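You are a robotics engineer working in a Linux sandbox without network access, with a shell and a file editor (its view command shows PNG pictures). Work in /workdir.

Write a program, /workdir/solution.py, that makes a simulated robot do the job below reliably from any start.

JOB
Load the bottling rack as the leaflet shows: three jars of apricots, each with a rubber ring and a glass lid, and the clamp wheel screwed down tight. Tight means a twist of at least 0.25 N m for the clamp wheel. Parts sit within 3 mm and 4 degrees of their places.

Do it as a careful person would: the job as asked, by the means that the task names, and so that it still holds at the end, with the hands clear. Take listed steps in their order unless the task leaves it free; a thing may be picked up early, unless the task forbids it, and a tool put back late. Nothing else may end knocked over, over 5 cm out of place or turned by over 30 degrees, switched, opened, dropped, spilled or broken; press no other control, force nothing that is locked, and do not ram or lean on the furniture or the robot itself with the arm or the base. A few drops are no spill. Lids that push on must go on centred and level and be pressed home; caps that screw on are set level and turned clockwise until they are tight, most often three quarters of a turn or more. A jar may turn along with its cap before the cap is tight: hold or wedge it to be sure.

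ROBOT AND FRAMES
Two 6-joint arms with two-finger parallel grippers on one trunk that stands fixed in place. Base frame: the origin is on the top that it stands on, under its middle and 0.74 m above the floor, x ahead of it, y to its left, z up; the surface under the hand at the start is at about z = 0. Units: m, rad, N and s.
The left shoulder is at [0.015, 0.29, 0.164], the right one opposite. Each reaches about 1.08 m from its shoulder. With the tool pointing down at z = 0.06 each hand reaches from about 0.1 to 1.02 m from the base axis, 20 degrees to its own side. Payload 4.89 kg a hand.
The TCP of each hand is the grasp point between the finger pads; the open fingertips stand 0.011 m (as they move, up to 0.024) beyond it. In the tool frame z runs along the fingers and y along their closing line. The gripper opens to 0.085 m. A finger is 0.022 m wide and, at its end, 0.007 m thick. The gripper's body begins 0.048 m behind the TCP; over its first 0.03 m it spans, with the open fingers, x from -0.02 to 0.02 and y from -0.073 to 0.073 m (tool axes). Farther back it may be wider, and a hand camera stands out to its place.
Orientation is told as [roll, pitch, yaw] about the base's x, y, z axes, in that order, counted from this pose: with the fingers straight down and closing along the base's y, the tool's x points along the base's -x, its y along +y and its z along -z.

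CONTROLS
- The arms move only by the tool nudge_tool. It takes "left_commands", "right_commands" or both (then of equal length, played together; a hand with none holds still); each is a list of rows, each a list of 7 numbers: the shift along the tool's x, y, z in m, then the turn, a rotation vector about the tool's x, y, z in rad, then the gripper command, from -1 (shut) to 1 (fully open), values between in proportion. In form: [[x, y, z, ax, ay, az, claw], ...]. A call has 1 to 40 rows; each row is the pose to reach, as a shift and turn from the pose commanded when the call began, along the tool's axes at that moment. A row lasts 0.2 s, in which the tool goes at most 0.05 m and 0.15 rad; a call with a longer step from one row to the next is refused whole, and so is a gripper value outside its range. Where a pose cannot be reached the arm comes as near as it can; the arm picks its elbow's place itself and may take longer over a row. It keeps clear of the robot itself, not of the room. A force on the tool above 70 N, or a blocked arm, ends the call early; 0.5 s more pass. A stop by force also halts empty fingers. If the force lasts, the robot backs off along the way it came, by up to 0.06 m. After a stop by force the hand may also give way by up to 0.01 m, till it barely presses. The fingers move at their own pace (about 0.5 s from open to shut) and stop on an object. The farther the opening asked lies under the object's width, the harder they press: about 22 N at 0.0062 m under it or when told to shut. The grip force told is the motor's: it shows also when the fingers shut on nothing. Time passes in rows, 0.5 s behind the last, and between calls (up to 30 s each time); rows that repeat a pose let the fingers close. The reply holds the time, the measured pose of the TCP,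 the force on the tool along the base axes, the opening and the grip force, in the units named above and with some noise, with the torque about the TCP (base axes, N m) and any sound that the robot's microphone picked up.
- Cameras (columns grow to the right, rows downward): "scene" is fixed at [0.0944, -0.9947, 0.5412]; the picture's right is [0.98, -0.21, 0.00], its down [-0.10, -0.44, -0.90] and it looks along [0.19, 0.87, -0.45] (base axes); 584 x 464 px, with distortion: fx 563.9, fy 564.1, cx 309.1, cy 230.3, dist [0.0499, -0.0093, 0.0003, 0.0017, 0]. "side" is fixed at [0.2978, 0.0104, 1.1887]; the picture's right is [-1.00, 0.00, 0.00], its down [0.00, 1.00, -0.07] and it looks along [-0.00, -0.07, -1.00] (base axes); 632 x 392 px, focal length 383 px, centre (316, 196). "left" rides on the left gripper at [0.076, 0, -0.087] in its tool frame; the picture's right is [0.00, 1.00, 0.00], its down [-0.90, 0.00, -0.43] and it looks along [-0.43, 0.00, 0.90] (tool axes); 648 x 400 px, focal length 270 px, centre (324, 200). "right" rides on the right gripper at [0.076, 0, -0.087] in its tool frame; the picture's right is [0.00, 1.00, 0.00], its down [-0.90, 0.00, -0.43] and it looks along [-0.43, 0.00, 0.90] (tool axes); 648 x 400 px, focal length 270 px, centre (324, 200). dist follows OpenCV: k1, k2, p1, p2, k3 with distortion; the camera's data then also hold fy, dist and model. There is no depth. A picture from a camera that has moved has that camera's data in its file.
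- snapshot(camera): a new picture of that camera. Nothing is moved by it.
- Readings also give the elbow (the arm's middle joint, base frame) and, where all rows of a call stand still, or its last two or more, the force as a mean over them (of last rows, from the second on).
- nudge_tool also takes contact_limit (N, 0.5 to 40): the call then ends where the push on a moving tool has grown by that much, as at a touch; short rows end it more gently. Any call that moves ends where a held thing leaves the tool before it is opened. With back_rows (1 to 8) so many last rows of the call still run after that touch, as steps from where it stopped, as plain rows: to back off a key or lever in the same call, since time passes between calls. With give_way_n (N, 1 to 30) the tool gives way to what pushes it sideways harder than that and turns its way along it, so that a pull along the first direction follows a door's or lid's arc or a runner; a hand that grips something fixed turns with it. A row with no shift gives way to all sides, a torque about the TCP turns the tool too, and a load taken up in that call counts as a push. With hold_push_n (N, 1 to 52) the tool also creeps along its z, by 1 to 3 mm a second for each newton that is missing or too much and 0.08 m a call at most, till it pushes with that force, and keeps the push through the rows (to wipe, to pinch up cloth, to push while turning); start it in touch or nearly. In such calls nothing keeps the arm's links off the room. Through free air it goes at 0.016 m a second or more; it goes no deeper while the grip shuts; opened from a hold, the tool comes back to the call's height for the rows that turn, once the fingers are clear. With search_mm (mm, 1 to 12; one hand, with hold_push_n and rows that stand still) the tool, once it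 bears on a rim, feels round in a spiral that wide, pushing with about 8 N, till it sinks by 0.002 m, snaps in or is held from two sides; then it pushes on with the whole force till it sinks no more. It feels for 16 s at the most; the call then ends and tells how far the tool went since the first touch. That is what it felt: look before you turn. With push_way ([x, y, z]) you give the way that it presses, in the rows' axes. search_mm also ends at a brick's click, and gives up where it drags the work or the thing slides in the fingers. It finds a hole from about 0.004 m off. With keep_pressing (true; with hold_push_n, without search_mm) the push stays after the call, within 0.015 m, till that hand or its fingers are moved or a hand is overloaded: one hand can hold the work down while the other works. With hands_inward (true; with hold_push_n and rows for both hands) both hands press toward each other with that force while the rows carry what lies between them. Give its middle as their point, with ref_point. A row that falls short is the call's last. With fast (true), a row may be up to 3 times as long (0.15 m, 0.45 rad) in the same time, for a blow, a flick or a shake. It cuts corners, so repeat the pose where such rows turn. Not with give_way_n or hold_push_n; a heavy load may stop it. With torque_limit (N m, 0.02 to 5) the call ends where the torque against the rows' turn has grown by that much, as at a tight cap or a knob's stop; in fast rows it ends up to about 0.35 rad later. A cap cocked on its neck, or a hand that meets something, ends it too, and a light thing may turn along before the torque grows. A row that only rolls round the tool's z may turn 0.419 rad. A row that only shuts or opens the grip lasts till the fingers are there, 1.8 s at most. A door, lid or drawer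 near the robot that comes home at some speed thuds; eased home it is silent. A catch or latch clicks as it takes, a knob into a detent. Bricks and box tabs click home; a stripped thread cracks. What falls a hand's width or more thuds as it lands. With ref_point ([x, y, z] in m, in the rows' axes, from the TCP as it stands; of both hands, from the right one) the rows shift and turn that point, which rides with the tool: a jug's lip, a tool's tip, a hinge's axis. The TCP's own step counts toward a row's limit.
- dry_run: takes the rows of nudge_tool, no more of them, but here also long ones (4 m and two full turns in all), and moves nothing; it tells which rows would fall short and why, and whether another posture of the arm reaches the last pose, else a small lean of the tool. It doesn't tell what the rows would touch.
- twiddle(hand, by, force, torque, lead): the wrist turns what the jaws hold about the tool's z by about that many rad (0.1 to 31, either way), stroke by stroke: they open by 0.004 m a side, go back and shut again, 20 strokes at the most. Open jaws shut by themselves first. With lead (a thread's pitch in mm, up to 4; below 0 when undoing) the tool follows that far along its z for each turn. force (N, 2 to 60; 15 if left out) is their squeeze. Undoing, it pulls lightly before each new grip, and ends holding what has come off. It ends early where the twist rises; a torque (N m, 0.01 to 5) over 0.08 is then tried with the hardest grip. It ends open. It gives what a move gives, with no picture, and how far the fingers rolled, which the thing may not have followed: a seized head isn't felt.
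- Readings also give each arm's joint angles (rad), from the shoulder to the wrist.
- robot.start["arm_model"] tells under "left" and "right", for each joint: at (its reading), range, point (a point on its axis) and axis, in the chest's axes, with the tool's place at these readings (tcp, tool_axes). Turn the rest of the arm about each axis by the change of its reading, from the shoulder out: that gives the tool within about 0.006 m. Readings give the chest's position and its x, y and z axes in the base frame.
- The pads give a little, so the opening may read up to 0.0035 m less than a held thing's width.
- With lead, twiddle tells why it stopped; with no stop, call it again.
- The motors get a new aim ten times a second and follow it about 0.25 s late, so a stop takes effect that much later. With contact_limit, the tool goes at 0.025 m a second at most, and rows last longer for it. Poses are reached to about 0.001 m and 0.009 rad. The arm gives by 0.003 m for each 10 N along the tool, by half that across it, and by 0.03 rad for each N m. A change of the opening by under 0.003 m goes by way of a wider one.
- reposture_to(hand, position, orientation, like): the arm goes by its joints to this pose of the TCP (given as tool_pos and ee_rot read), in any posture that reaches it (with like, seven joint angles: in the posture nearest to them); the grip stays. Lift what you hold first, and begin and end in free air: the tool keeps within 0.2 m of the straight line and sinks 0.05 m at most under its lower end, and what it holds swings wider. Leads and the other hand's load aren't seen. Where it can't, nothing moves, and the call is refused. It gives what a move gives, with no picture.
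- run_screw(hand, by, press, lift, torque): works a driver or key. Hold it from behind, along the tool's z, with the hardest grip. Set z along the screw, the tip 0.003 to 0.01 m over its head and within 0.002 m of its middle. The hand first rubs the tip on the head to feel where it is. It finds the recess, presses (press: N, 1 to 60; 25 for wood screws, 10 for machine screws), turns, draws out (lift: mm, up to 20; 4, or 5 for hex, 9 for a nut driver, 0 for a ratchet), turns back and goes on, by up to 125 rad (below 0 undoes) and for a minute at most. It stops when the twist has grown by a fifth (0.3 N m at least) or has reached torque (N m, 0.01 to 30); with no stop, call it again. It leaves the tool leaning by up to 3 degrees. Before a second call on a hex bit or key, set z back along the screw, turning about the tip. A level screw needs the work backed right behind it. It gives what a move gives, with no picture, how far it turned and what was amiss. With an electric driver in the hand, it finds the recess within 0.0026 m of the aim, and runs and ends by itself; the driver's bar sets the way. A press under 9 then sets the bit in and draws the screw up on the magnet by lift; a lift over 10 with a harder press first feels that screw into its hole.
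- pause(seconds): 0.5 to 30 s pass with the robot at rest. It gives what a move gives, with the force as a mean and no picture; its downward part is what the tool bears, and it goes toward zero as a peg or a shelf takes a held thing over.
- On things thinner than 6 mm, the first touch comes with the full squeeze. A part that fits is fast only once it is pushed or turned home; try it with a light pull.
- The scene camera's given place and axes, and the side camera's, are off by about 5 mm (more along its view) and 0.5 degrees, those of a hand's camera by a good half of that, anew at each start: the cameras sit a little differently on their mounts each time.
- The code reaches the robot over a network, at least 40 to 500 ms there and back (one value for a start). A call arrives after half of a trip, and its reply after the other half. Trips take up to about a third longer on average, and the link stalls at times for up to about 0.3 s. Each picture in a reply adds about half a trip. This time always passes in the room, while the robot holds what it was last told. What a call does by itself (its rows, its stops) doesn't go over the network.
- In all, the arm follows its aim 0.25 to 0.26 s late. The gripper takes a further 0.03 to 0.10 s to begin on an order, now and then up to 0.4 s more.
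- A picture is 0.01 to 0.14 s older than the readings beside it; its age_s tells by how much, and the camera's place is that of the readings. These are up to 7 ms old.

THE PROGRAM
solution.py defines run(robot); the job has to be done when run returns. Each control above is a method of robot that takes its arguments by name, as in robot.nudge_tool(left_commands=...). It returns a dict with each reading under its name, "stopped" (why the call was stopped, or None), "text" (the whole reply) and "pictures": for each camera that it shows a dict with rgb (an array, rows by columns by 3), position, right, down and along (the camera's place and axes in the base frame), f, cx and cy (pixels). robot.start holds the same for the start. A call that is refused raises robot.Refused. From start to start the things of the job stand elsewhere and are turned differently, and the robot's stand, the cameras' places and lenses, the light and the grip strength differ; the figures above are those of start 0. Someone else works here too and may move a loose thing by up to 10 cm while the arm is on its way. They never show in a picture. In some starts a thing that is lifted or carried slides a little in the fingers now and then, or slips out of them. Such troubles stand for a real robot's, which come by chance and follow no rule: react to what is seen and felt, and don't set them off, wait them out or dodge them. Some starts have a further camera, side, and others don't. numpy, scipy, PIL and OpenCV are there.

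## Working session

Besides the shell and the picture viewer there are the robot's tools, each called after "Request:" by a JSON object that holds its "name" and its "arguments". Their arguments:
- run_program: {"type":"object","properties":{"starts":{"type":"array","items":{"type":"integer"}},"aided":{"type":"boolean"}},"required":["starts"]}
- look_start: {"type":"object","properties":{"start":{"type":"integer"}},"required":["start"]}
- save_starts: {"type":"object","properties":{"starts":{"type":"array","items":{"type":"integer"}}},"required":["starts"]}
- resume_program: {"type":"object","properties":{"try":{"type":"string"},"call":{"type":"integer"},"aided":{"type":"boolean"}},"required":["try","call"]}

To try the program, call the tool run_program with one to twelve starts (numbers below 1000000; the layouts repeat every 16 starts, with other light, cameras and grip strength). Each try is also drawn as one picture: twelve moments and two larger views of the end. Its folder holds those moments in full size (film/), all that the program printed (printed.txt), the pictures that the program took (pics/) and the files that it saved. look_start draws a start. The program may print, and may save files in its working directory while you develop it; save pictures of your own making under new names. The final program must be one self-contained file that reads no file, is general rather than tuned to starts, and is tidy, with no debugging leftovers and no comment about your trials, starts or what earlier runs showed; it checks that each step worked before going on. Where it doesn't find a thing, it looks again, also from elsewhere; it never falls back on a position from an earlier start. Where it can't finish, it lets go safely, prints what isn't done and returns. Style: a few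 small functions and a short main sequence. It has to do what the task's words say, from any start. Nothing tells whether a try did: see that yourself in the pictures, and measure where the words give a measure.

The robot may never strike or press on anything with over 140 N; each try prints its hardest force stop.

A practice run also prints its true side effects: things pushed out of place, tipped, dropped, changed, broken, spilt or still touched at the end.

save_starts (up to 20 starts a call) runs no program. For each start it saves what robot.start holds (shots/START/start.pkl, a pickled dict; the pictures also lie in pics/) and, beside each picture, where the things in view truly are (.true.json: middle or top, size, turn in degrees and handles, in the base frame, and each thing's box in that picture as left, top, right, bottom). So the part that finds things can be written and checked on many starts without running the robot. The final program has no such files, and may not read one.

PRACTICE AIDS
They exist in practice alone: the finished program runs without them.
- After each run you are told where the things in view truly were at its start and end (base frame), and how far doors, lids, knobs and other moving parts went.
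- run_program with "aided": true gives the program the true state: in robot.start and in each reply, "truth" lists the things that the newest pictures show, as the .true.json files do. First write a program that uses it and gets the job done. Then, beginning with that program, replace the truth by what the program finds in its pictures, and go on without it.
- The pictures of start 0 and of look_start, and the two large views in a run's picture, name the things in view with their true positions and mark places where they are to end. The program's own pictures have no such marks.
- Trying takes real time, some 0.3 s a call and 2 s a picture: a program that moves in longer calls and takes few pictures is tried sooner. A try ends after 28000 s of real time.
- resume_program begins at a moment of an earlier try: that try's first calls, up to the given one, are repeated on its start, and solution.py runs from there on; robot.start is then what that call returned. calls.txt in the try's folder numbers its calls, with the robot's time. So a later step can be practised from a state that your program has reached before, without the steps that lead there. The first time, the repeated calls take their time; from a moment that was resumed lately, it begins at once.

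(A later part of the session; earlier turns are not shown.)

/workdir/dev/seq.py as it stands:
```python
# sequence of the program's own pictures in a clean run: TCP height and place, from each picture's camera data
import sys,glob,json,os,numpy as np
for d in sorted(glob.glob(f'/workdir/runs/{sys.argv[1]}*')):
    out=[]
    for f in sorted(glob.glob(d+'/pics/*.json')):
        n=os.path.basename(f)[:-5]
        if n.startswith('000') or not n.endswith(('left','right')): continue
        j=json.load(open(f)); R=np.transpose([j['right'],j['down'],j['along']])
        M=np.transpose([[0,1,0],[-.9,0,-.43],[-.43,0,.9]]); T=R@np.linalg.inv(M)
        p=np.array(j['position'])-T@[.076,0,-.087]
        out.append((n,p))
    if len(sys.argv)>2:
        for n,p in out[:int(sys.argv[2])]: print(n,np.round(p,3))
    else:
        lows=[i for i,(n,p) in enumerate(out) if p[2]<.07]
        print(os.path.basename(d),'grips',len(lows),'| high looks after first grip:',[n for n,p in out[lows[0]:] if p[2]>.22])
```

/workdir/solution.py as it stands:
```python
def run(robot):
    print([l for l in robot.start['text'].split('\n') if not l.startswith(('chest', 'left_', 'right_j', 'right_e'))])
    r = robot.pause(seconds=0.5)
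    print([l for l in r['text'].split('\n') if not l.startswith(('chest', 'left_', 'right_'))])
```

```bash
cd /workdir && python - <<'EOF'
L=[l.split() for l in open('runs/027_start116/calls.txt')]
t=0;line=[]
for n,s,_,c in L:
    d=float(s)-t; t=float(s)
    if int(n)>296 and c=='nudge_tool': line.append(f'{d:.1f}')
    if int(n)>296 and c=='snapshot': line.append('|')
    if len([x for x in line if x=='|'])==10: print(n,' '.join(line)); line=[]
print(' '.join(line))
EOF
python dev/seq.py 027_start116 200 | tail -n +66 | awk '{print}' | python -c "
import sys,re,numpy as np
P=np.array([(0.45,0.1),(0.26,0.08),(0.48,0.45),(0.34,0.45),(0.17,0.7)])
for l in sys.stdin:
    v=[float(x) for x in re.findall(r'-?\d*\.\d*',l)]
    if np.hypot(*(P-[v[0],abs(v[1])]).T).min()>.01 or abs(v[2]-.34)>.01: print('odd',l.strip())
"; ls runs/027_start116/film
```

```text
333 3.1 | 6.5 5.0 2.3 5.1 4.8 | 3.1 | 4.4 | 2.7 | 4.1 | 5.7 5.1 2.4 | 2.6 | 4.3 | 5.1 1.9 |
370 3.1 | 6.2 5.1 2.2 5.0 5.1 | 3.1 | 4.5 | 2.7 | 4.3 | 5.9 5.0 2.5 | 2.6 | 4.1 | 5.1 1.9 |
408 3.1 | 6.3 5.1 2.2 5.0 5.2 1.3 | 3.1 | 4.4 | 2.7 | 4.1 | 5.8 5.1 2.4 | 2.6 | 3.9 | 5.2 1.9 |
445 3.1 | 6.7 5.1 2.2 5.1 4.7 | 3.1 | 4.5 | 2.7 | 3.9 | 6.2 5.2 2.4 | 2.7 | 4.1 | 5.1 1.8 |
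483 3.0 | 6.8 5.2 2.3 5.0 5.1 1.3 | 3.1 | 4.4 | 2.7 | 4.0 | 6.0 5.0 2.5 | 2.7 | 4.1 | 5.3 1.8 |
520 3.1 | 6.7 5.1 2.3 5.1 4.9 | 3.1 | 4.5 | 2.7 | 4.1 | 5.9 5.1 2.5 | 2.7 | 4.1 | 5.0 1.9 |
557 3.1 | 6.7 5.1 2.2 5.1 4.8 | 3.1 | 4.5 | 2.7 | 4.1 | 5.8 5.1 2.5 | 2.7 | 4.0 | 5.1 1.8 |
594 3.1 | 6.6 5.1 2.3 5.1 5.1 | 3.0 | 4.2 | 2.7 | 4.1 | 5.6 5.1 2.4 | 2.7 | 3.8 | 5.1 1.8 |
631 3.1 | 6.1 5.1 2.3 5.1 4.9 | 3.1 | 4.5 | 2.6 | 4.3 | 5.7 5.1 2.5 | 2.7 | 3.9 | 5.2 1.9 |
3.1 | 6.3 5.0 2.3 5.0 4.9 | 3.1 | 4.5 | 2.7 | 4.3 | 5.5 5.1 2.5 | 2.7 | 4.3 | 2.7 1.2
00_0s.png
01_47s.png
02_89s.png
03_149s.png
04_240s.png
05_374s.png
06_516s.png
07_712s.png
08_882s.png
09_1094s.png
10_1277s.png
11_1512s.png
```

```bash
cd /workdir && cat dev/build.sh && dev/build.sh && md5sum solution.py dev/final_a.py && wc -l src/*.py solution.py
```

```text
#!/bin/bash
cd /workdir; cat src/a_head.py src/b_vision.py src/c_motion.py src/d_job.py > solution.py
[ "$1" = dev ] && cat dev/wrap.py >> solution.py
python -m py_compile solution.py && wc -l solution.py; rm -rf __pycache__
1052 solution.py
862773e32d133503040ab7ac337985b8  solution.py
862773e32d133503040ab7ac337985b8  dev/final_a.py
   94 src/a_head.py
  301 src/b_vision.py
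  135 src/c_motion.py
  522 src/d_job.py
 1052 solution.py
 2104 total
```

```bash
cd /workdir && cat src/a_head.py src/b_vision.py
```

```text
"""Load the bottling rack: three jars, three rubber rings, three glass lids, then the clamp wheel.

Parts are found with the hand cameras, which are first calibrated on the stand. One arm works at a time
while the other waits out of the way. Poses are 4 x 4 matrices in the base frame; a part's pose is that
of the middle of its underside.
"""
from itertools import product

import cv2
import numpy as np
from scipy.ndimage import map_coordinates
from scipy.optimize import least_squares
from scipy.spatial.transform import Rotation

# Sizes of the parts (m).
RADIUS = {"stand": 0.09, "jar": 0.027, "ring": 0.027, "lid": 0.027, "wheel": 0.059}
HEIGHT = {"stand": 0.006, "jar": 0.068, "ring": 0.003, "lid": 0.014, "wheel": 0.036}
SOCKET_CIRCLE, SOCKET_BORE, SOCKET_RIM, SOCKET_TOP = 0.052, 0.028, 0.031, 0.02
REST_TOP, RAIL_TOP = 0.007, 0.0175  # The ring rest's plate, and the rail on it that the rings lie on.
ROD_TOP, THREAD = 0.099, 0.00125


# ---------------------------------------------------------------- geometry

def wrap(angle):
    return (angle + np.pi) % (2 * np.pi) - np.pi


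def unit(angle):
    return np.stack([np.cos(angle), np.sin(angle), 0.0 * angle], axis=-1)


def frame(position, turn=(0, 0, 0)):
    pose = np.eye(4)
    pose[:3, :3], pose[:3, 3] = Rotation.from_rotvec(turn).as_matrix(), position
    return pose


def turn_of(pose):
    return Rotation.from_matrix(pose[:3, :3]).as_rotvec()


def carry(pose, points):
    return points @ pose[:3, :3].T + pose[:3, 3]


def between(a, b, share):
    step = np.linalg.inv(a) @ b
    return a @ frame(share * step[:3, 3], share * turn_of(step))


def raised(pose, height):
    return frame([0, 0, height]) @ pose


def backed(pose, distance):
    return pose @ frame([0, 0, -distance])


def turned(pose, angle):
    return pose @ frame([0, 0, 0], [0, 0, angle])


def moved_to(pose, other):
    """The pose shifted level to where the other one is."""
    return frame((other - pose)[:3, 3] * [1, 1, 0]) @ pose


def apart(a, b):
    """Level distance between two poses."""
    return np.linalg.norm(a[:2, 3] - b[:2, 3])


def tilt(pose):
    return np.arccos(np.clip(pose[2, 2], -1, 1))


def tool_pose(position, yaw, pitch=0.0, roll=0.0):
    return frame(position, Rotation.from_euler("xyz", [roll, pitch, yaw]).as_rotvec()) @ np.diag([-1, 1, -1, 1])


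def yaw_pitch(tool):
    return Rotation.from_matrix(tool[:3, :3] * [-1, 1, -1]).as_euler("xyz")[:0:-1]


def fingertip(opening):
    """How far the fingertips stand beyond the TCP; they swing forward as they close."""
    return 0.0545 * np.sqrt(1 - ((opening - 0.0098) / 0.114) ** 2) - 0.03


def socket_of(stand, index):
    return turned(stand, index * 2 * np.pi / 3) @ frame([SOCKET_CIRCLE, 0, 0])


# ---------------------------------------------------------------- vision

GRID = 0.002
# Per kind: the height at which it is sought, the band of radii that it fills, a band that it leaves bare,
# and the least share of bare table around it.
TEMPLATE = {"stand": (0.005, (0.078, 0.087), (0.094, 0.102), 0.45),
            "ring": (0.019, (0.0222, 0.0255), (0.031, 0.036), 0.2),
            "lid": (0.007, (0, 0.025), (0.034, 0.042), 0.5),
            "wheel": (0.003, (0.048, 0.057), (0.063, 0.071), 0.5)}
# Per kind: its round walls as radius, lower edge, upper edge, and 1 for an outer wall or -1 for that of a hole.
WALLS = {"stand": [(0.09, 0.003, 0.006, 1)],
         "jar": [(0.0271, 0.0605, 0.0605, 1), (0.0271, 0.001, 0.001, 1), (0.02, 0.068, 0.068, 1)],
         "lid": [(0.0266, 0.0015, 0.013, 1)],
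         "ring": [(0.027, 0, 0.003, 1), (0.021, 0, 0.003, -1)],
         "wheel": [(0.0588, 0.0005, 0.003, 1), (0.0442, 0.0015, 0.003, -1)]}
# How far a fit may move a part: along its x, y and z, and about them.
LEVEL, TURNING = [0.005, 0.005, 0, 0, 0, 0], [0.005, 0.005, 0, 0, 0, 0.03]
SLIDING, TILTING = [0, 0, 0.005, 0, 0, 0], [0, 0, 0.005, 0.03, 0.1, 0]
# How a jar or a ring may lie after a fall, on its side or leaning, and how far a fit may move it from there.
FALLEN = {"jar": (frame([-0.034, 0, 0.027], [0, np.pi / 2, 0]), [0.0005, 0.005, 0.005, 0.15, 0.02, 0]),
          "ring": (frame([0, 0, 0], [0, 0.2, 0]), [0.005, 0.005, 0.005, 0.15, 0.15, 0])}


def ramp(values, low, high):
    return np.clip((values - low) / (high - low), 0, 1)


class View:
    """A hand camera's picture, with its colours taken relative to the table's grey."""

    def __init__(self, picture, tool, mount, opening):
        self.tool, self.pose, self.shape = tool, tool @ mount, picture["rgb"].shape[:2]
        self.focal, self.centre = picture["f"], np.array([picture["cx"], picture["cy"]]) - 0.5
        self.clear = self.beside_fingers(opening)
        smooth = cv2.GaussianBlur(picture["rgb"].astype(np.float32), (0, 0), 0.7)
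        r, g, b = np.log(smooth + 8).transpose(2, 0, 1)
        light, warm, green = (r + g + b) / 3, r - b, g - (r + b) / 2
        plain = (abs(warm) < 0.3) & (abs(green) < 0.06) & (light > 4.2) & self.clear
        self.table = self.table_top(light, warm, green, plain)
        grey = self.table if self.table.any() else self.clear
        self.warm, self.green = warm - np.median(warm[grey]), green - np.median(green[grey])
        self.rgb = smooth / np.median(smooth[grey], axis=0)
        shade = (abs(self.warm) < 0.2) & (abs(self.green) < 0.04) & (self.rgb.mean(axis=2) < 0.85) & self.clear
        self.ground = self.table | shade

    def project(self, points):
        local = (points - self.pose[:3, 3]) @ self.pose[:3, :3]
        return local[..., :2] / np.maximum(local[..., 2:], 0.001) * self.focal + self.centre

    def beside_fingers(self, opening):
        """The pixels that the gripper doesn't cover."""
        tip, half = fingertip(opening), opening / 2
        boxes = [(0.012, half, half + 0.009, tip, tip - 0.04), (0.009, half, half + 0.018, tip - 0.012, tip - 0.04),
                 (0.016, half - 0.002, half + 0.03, tip - 0.04, -0.06), (0.02, 0.04, 0.075, tip - 0.042, -0.07),
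                 (0.02, 0, 0.05, -0.058, -0.07)]
        hidden = [self.mask(carry(self.tool, np.array(list(product((-x, x), (side * inner, side * outer), ends)))))
                  for x, inner, outer, *ends in boxes for side in (-1, 1)]
        return cv2.dilate(np.any(hidden, axis=0).astype(np.uint8), np.ones((7, 7))) == 0

    def at_height(self, pixel, height):
        """The point at this height that a pixel shows."""
        ray = self.pose[:3, :3] @ np.append((pixel - self.centre) / self.focal, 1)
        return self.pose[:3, 3] + ray * (height - self.pose[2, 3]) / min(ray[2], -0.01)

    def mask(self, points):
        hull = cv2.convexHull(self.project(points).astype(np.int32))
        return cv2.fillConvexPoly(np.zeros(self.shape, np.uint8), hull, 1) > 0

    def silhouette(self, pose, radius, height):
        rims = [radius * unit(np.arange(24) * np.pi / 12) + [0, 0, z] for z in (0, height)]
        return self.mask(carry(pose, np.concatenate(rims)))

    def hide(self, pose, radius, height):
        self.clear &= ~self.silhouette(pose, radius, height)

    @staticmethod
    def table_top(light, warm, green, plain):
        """The largest grey patch without sharp edges, which leaves out the leaflet and the floor."""
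        steps = [cv2.morphologyEx(cv2.blur(channel, (3, 3)), cv2.MORPH_GRADIENT, np.ones((5, 5)))
                 for channel in (light, warm, green)]
        smooth = plain & (steps[0] < 0.09) & (steps[1] < 0.09) & (steps[2] < 0.04)
        _, labels = cv2.connectedComponents(cv2.erode(smooth.astype(np.uint8), np.ones((3, 3))), connectivity=4)
        return (labels > 0) & (labels == 1 + np.bincount(labels.ravel(), minlength=2)[1:].argmax())

    def shows_table(self, pose):
        """Whether bare table is seen at this place."""
        pixels = self.project(carry(pose, 0.01 * unit(np.arange(6.0))))
        return self.sample(self.table, pixels).min() > 0.5

    def likeness(self, kind):
        """From 0 to 1, how much each pixel has the colour of this kind of part."""
        warm, green = self.warm, self.green
        if kind == "stand":
            return ramp(-warm, 0.04, 0.16) * ramp(-green, -0.04, -0.02)
        if kind == "jar":
            return ramp(warm, 0.5, 0.8) * ramp(green, -0.12, -0.06)
        if kind == "ring":
            return ramp(-green, 0.03, 0.15)
        if kind == "lid":
            return ramp(green, 0.02, 0.05) * ramp(-abs(warm), -0.2, -0.12)
        return ramp(green, 0.01, 0.03) * ramp(warm, 0.06, 0.13) * ramp(-warm, -0.6, -0.45)

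    def contrast(self, kind):
        """A picture that rises across the outline of this kind of part, going inward."""
        if kind == "stand":
            return -self.rgb.mean(axis=2)
        if kind == "ring":
            return self.rgb @ np.float32([1, -2, 1])
        if kind == "wheel":
            return ramp(self.warm + 3 * self.green, -0.1, 0.6)
        return ramp(self.green, -0.01, 0.07)

    @staticmethod
    def sample(image, pixels):
        return map_coordinates(image.astype(np.float32), [pixels[..., 1], pixels[..., 0]], order=1)


def band_mean(image, band):
    """Around each point of a map of the table, the mean between two radii."""
    reach = int(band[1] / GRID) + 1
    radii = np.hypot(*np.mgrid[-reach:reach + 1, -reach:reach + 1]) * GRID
    kernel = ((radii >= band[0]) & (radii <= band[1])).astype(np.float32)
    return cv2.filter2D(image, -1, kernel / kernel.sum(), borderType=cv2.BORDER_CONSTANT)


def spot(view, kind):
    """Rough places of the parts of one kind that lie on the table, the likeliest first."""
    if kind == "jar":
        return spot_jars(view)
    height, filled, bare, least_ground = TEMPLATE[kind]
    x, y = np.mgrid[-0.15:0.7:GRID, -0.95:0.95:GRID]
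    pixels = view.project(np.dstack([x, y, np.full_like(x, height)])).astype(np.float32)
    clear, like, ground = (cv2.remap(image.astype(np.float32), pixels, None, cv2.INTER_LINEAR)
                          for image in (view.clear, view.likeness(kind) * view.clear, view.ground))
    seen, around = band_mean(clear, filled), (RADIUS[kind] + 0.02, RADIUS[kind] + 0.06)
    score = band_mean(like, filled) / (seen + 0.02) - band_mean(like, bare) / (band_mean(clear, bare) + 0.02)
    score *= ramp(seen, 0.3, 0.7) * (band_mean(ground, around) > least_ground * band_mean(clear, around))
    if kind == "wheel":
        score *= band_mean(like, (0.025, 0.04)) < 0.7
    found = []
    while score.max() > (0.7 if kind == "lid" else 0.55):
        peak = np.unravel_index(score.argmax(), score.shape)
        found.append(ring_at(view, [x[peak], y[peak], height]) if kind == "ring" else frame([x[peak], y[peak], 0]))
        score[np.hypot(x - x[peak], y - y[peak]) < 1.8 * RADIUS[kind]] = 0
    return found


def ring_at(view, middle):
    """A ring's pose: on the rail, with x along it, where there is wood around it, and else on the table."""
    angles = np.arange(72) * np.pi / 36
    wood = (view.warm > 0.25) & (view.likeness("jar") < 0.9) & view.clear
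    radii = np.linspace(0.038, 0.075, 6)[:, None, None]
    seen = view.sample(wood, view.project(middle + radii * unit(angles) - [0, 0, 0.01])).mean(axis=0)
    inside = view.sample(wood, view.project(middle + 0.01 * unit(angles))).mean()
    if inside < 0.3:
        return frame(view.at_height(view.project(np.array(middle)), HEIGHT["ring"] / 2) * [1, 1, 0])
    return frame([*middle[:2], RAIL_TOP], [0, 0, np.angle(seen @ np.exp(2j * angles)) / 2])


def spot_jars(view):
    """Orange patches that have the shape of a standing jar's contents and bare table around them."""
    orange = ((view.likeness("jar") > 0.3) & view.clear).astype(np.uint8)
    orange = cv2.morphologyEx(orange, cv2.MORPH_CLOSE, np.ones((3, 3)))
    _, labels, sizes, middles = cv2.connectedComponentsWithStats(orange)
    found = []
    for label in np.flatnonzero(sizes[1:, cv2.CC_STAT_AREA] > 200) + 1:
        pose = frame(view.at_height(middles[label], 0.035) * [1, 1, 0])
        patch, body = labels == label, view.silhouette(pose, 0.023, 0.055)
        around = view.silhouette(pose, 0.065, 0.055) & ~view.silhouette(pose, 0.04, 0.065) & view.clear
        if (patch & body).sum() > 0.6 * (patch | body).sum() and (view.table & around).sum() > 0.2 * around.sum() + 50:
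            found.append(pose)
    return found


def wall(eye, centre, radius, low, high, sense, count):
    """Outline of an upright round wall as seen from eye: points, and the ways along and out of it there."""
    out = unit(np.arange(count) * 2 * np.pi / count)
    points = centre + radius * out
    points[:, 2] = np.where(sense * ((eye - points) * out).sum(axis=1) > 0, low, high)
    return np.stack([points, np.cross([0, 0, 1], out), sense * out], axis=1)


def flanks(eye, radius, low, high):
    """The two straight sides in the outline of a tall round wall."""
    spread = np.arccos(radius / np.hypot(*eye[:2]))
    sides = unit(np.arctan2(eye[1], eye[0]) + np.array([-spread, spread]))
    return np.array([[radius * out + [0, 0, z], [0, 0, 1], out] for out in sides for z in np.linspace(low, high, 14)])


def outline(kind, pose, view):
    """The edges that a part shows in this view, in the part's own frame."""
    eye = carry(np.linalg.inv(pose), view.pose[:3, 3])
    edges = [wall(eye, np.zeros(3), *sizes, 144 if kind == "stand" else 72) for sizes in WALLS[kind]]
    if kind == "stand":
        edges += [wall(eye, socket_of(np.eye(4), index)[:3, 3], radius, SOCKET_TOP, SOCKET_TOP, sense, 36)
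                  for index in range(3) for radius, sense in ((SOCKET_RIM, -1), (SOCKET_BORE, 1))]
    if kind == "jar" and np.hypot(*eye[:2]) > RADIUS[kind] + 0.001:
        edges.append(flanks(eye, 0.0271, 0.001, 0.0605))
    edges = np.concatenate(edges)
    if kind == "jar":  # Its neck shows only where it stands out from its body.
        pixels = view.project(carry(pose, edges[:, 0])).astype(np.float32)
        hull = cv2.convexHull(pixels)
        edges = edges[[cv2.pointPolygonTest(hull, pixel.tolist(), True) < 0.2 for pixel in pixels]]
    return edges


def trace(view, kind, pose, reach):
    """Seek a part's edges within reach (pixels) of where this pose puts them.

    Gives the edge points that were found (part's frame), their pixels and normals, and how many were in sight.
    """
    points, along, out = outline(kind, pose, view).transpose(1, 0, 2)
    pixels, ahead, beyond = (view.project(carry(pose, points + 1e-4 * way)) for way in (0, along, out))
    normals = (ahead - pixels)[:, ::-1] * [1, -1]
    normals *= (np.sign(((beyond - pixels) * normals).sum(axis=1)) / np.linalg.norm(normals, axis=1))[:, None]
    steps = np.arange(-reach - 0.75, reach + 0.8, 0.25)
    probes = pixels[:, None] + normals[:, None] * steps[:, None]
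    in_sight = view.sample(view.clear, probes).min(axis=1) > 0.99
    profile = view.sample(view.contrast(kind), probes)
    fall = profile[:, :-6] - profile[:, 6:]
    best = fall[:, 1:-1].argmax(axis=1) + 1
    before, peak, after = (fall[np.arange(len(best)), best + k] for k in (-1, 0, 1))
    found = in_sight & (peak > (0.03 if kind == "stand" else 0.12)) & (peak >= before) & (peak >= after)
    offset = steps[best + 3] + 0.125 * (after - before) / np.maximum(2 * peak - before - after, 1e-6)
    return points[found], (pixels + normals * offset[:, None])[found], normals[found], in_sight.sum()


def misfit(view, pose, traced):
    """By how many pixels each traced edge point lies off where this pose puts it."""
    points, pixels, normals, _ = traced
    return ((view.project(carry(pose, points)) - pixels) * normals).sum(axis=1)


def agreement(view, pose, traced):
    """The share of the edges in sight that lie where this pose puts them."""
    return (abs(misfit(view, pose, traced)) < 1).sum() / max(traced[3], 40)


def nudged(pose, change):
    return pose @ frame(change[:3], change[3:])


def fit(view, kind, guess, slack, reaches=(8, 5, 3, 2, 2)):
    """Lay a part's outline on the picture; slack tells how far each of the six freedoms may be off.

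    Gives the pose and the share of the edges in sight that agree with it.
    """
    slack, change = np.array(slack), np.zeros(6)
    for reach in reaches:
        traced = trace(view, kind, nudged(guess, change * slack), reach)
        change = least_squares(lambda c: np.append(misfit(view, nudged(guess, c * slack), traced), 0.3 * c), change,
                               loss="cauchy", f_scale=reach / 5, max_nfev=15).x
    pose = nudged(guess, change * slack)
    return pose, agreement(view, pose, traced)


def fit_loose(view, kind, guess):
    """A loose part's pose: level, unless it clearly lies otherwise."""
    level = fit(view, kind, guess, LEVEL)
    if level[1] > 0.8 or kind not in FALLEN:
        return level
    lying, slack = FALLEN[kind]
    fits = [fit(view, kind, turned(guess, angle) @ lying, slack) for angle in np.arange(18) * np.pi / 9]
    fallen = max(fits, key=lambda found: found[1])
    return fallen if fallen[1] > max(level[1] + 0.2, 0.45) else level


def fit_held(view, kind, guess):
    """A held part's pose; it may have slid down in the fingers, or tipped between them."""
    fits = [fit(view, kind, raised(guess, -slide), SLIDING) for slide in np.arange(0, HEIGHT[kind] / 3, 0.007)]
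    slid = max(fits, key=lambda found: found[1])
    tipped = fit(view, kind, guess, TILTING) if kind in ("ring", "lid") else slid
    return tipped if tipped[1] > slid[1] + 0.2 else slid


def fit_stand(view, guess):
    """The empty stand's pose, with the way its sockets lie sought anew."""
    guess = fit(view, "stand", guess, LEVEL, (8, 4, 2))[0]
    tries = [turned(guess, angle) for angle in np.radians(np.arange(-60, 60, 2))]
    guess = max(tries, key=lambda pose: agreement(view, pose, trace(view, "stand", pose, 2)))
    return fit(view, "stand", guess, TURNING, (4, 3, 2, 2))[0]


def fit_mount(views, mount, stand):
    """How the camera sits on the hand, from views of the stand: mount, stand's pose, the worst view's agreement."""
    def place(x):
        for view in views:
            view.pose = view.tool @ nudged(mount, x[:6])
        return nudged(stand, [x[6], x[7], 0, 0, 0, x[8]])

    def errors(x):
        pose = place(x)
        return np.concatenate([misfit(view, pose, t) for view, t in zip(views, traced)] + [50 * x[:6]])

    x, slack = np.zeros(9), [0.01, 0.01, 0.005, 0, 0, 0.02]
    traced = [trace(view, "stand", fit(view, "stand", stand, slack, (12, 8, 4, 2))[0], 2) for view in views]
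    for _ in range(3):
        x = least_squares(errors, x, loss="soft_l1", f_scale=0.3, x_scale=0.001).x
        traced = [trace(view, "stand", place(x), 2) for view in views]
    pose = place(x)
    return nudged(mount, x[:6]), pose, min(agreement(view, pose, t) for view, t in zip(views, traced))
```

```bash
cd /workdir && cat src/c_motion.py
```

```text
# ---------------------------------------------------------------- motion

OPEN = 0.085
WRIST, WRIST_OFFSET = 0.242, 0.133  # How far the wrist lies behind the TCP, and beside the plane of the arm.
NEAREST, FARTHEST, MOST_TWIST = 0.275, 0.88, 2.6  # The wrist's range from the arm's base, and in its last joint.
LOW, HIGH = 0.17, 0.34  # Heights of the TCP that clear the parts, and the leaflet.


class Arm:
    """One arm with its gripper and camera; aim is the pose that it was last told."""

    def __init__(self, robot, name):
        self.robot, self.name, self.reply = robot, name, robot.start
        self.side = 1 if name == "left" else -1
        self.base = np.add(robot.start["chest position"], robot.start["arm_model"][name]["point"][0])
        self.aim, self.opening, self.parked = self.pose, OPEN, False
        picture = robot.start["pictures"][name]
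        camera = frame(picture["position"])
        camera[:3, :3] = np.transpose([picture["right"], picture["down"], picture["along"]])
        self.mount = np.linalg.inv(self.pose) @ camera

    def read(self, what):
        return self.reply[f"{self.name}_{what}"]

    @property
    def pose(self):
        roll, pitch, yaw = self.read("ee_rot")
        return tool_pose(self.read("tool_pos"), yaw, pitch, roll)

    def look(self):
        picture = self.robot.snapshot(camera=self.name)["pictures"][self.name]
        return View(picture, self.pose, self.mount, self.read("grip_width"))

    def polar(self, pose):
        """A pose as the arm has it: the wrist's distance and bearing from its base, height, twist and pitch."""
        x, y, _ = backed(pose, WRIST)[:3, 3] - self.base
        distance, bearing = np.hypot(x, y), np.arctan2(y, x)
        yaw, pitch = yaw_pitch(pose)
        return np.array([distance, bearing, pose[2, 3], wrap(yaw - self.heading(distance, bearing)), pitch])

    def heading(self, distance, bearing):
        """The way that the upper arm points, for a place of the wrist."""
        return bearing + self.side * np.arcsin(min(1.0, WRIST_OFFSET / distance))

    def from_polar(self, distance, bearing, height, twist, pitch):
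        wrist = tool_pose(self.base + distance * unit(bearing), self.heading(distance, bearing) + twist, pitch)
        pose = backed(wrist, -WRIST)
        pose[2, 3] = height
        return pose

    def within_reach(self, pose):
        distance, *others = self.polar(pose)
        return self.from_polar(np.clip(distance, NEAREST + 0.01, FARTHEST), *others)

    def shoulder(self, pose):
        """Points along the middle of the shoulder's housing, when the tool is at this pose."""
        return self.base + np.outer([0, 0.07, 0.14], unit(self.heading(*self.polar(pose)[:2]) - self.side * np.pi / 2))

    def route(self, goal):
        """Up, across and down to the goal; straight, but round the arm's own base and without winding the wrist."""
        start, end = self.polar(self.pose), self.polar(goal)
        start[2], end[2] = max(start[2], LOW), max(end[2], LOW)
        way = np.linspace(start, end, 2 + int(max(abs(end - start)[[1, 3]]) / 0.25))
        spread = min(abs(end[1] - start[1]) / 2, 1.2)
        way[:, 0] = np.maximum(way[:, 0] * np.cos(spread) / np.cos(np.linspace(-spread, spread, len(way))), 0.36)
        return [self.from_polar(*point) for point in (start, *way, end)] + [goal]

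    def commands(self, poses):
        """Rows count from the commanded pose, but along the axes that the tool really has."""
        axes, turn, rows = self.pose[:3, :3], np.zeros(3), []
        for pose in poses:
            short = turn_of(axes.T @ pose[:3, :3] @ self.aim[:3, :3].T @ axes)
            long = short * (1 - 2 * np.pi / (np.linalg.norm(short) + 1e-9))
            turn = short if np.linalg.norm(short - turn) <= np.linalg.norm(long - turn) else long
            rows.append([*((pose - self.aim)[:3, 3] @ axes).tolist(), *turn.tolist(), 2 * self.opening / OPEN - 1])
        return {f"{self.name}_commands": rows}

    def reaches(self, poses):
        return "every row is in reach" in self.robot.dry_run(**self.commands(poses))

    def move(self, poses, step=0.04, **options):
        """Go through the poses; tells whether the arm got to the last one without being stopped."""
        rows = []
        for start, goal in zip([self.aim] + poses, poses):
            change = np.linalg.inv(start) @ goal
            count = 1 + int(max(np.linalg.norm(change[:3, 3]) / step, np.linalg.norm(turn_of(change)) / 0.14))
            rows += [between(start, goal, (k + 1) / count) for k in range(count)]
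        for first in range(0, len(rows), 20):
            part = rows[first:first + 20]
            self.reply = self.robot.nudge_tool(**self.commands(part + part[-1:]), **options)
            miss = np.linalg.norm((self.pose - part[-1])[:3, 3])
            if self.reply["stopped"] or miss > 0.008:
                self.aim = self.pose
                return False
            # A small miss is mostly the arm's scatter; a larger one shows where the commanded pose really lies.
            self.aim = between(part[-1], self.pose, min(0.3 + 250 * miss, 0.9))
        return True

    def settle(self, goal):
        """Go to a pose nearby and mend what the arm is off by, unless it touches something."""
        for _ in range(4):
            if not self.move([goal], contact_limit=4) or apart(self.pose, goal) < 0.0005:
                break

    def grip(self, opening):
        self.opening = opening
        self.move([self.aim, self.aim])
        return self.read("grip_width")

    def travel(self, goal):
        self.parked = False
        return self.move(self.route(goal))

    def park(self):
        if not self.parked:
            self.parked = self.travel(self.from_polar(0.4, self.side * 2.4, HIGH, -self.side * 1.5, 0))


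def hand_points(opening):
    """Points on the fingers, the gripper's body, the wrist and the camera, in the tool frame."""
    half = opening / 2
    slabs = [(fingertip(opening), 0.011, half + 0.007), (0, 0.011, half + 0.012), (-0.02, 0.016, half + 0.028)]
    points = [[x, y, z] for z, width, outer in slabs for x in (-width, 0, width) for y in (-outer, -half, half, outer)]
    points += product((-0.02, 0.02), np.linspace(-0.073, 0.073, 13), (-0.048, -0.063, -0.078))
    points += [0.045 * unit(a) + [0, 0, z] for z in np.arange(-0.085, -0.3, -0.03) for a in np.arange(12) * np.pi / 6]
    points += product((0.055, 0.08, 0.105), (-0.025, 0, 0.025), (-0.072, -0.11))
    return np.array(points)


def clearance(points, posts):
    """The least gap between points and upright posts, each given as x, y, radius and height."""
    beside = np.linalg.norm(points[:, None, :2] - posts[:, :2], axis=2) - posts[:, 2]
    return np.maximum(beside, points[:, None, 2] - posts[:, 3]).min()
```

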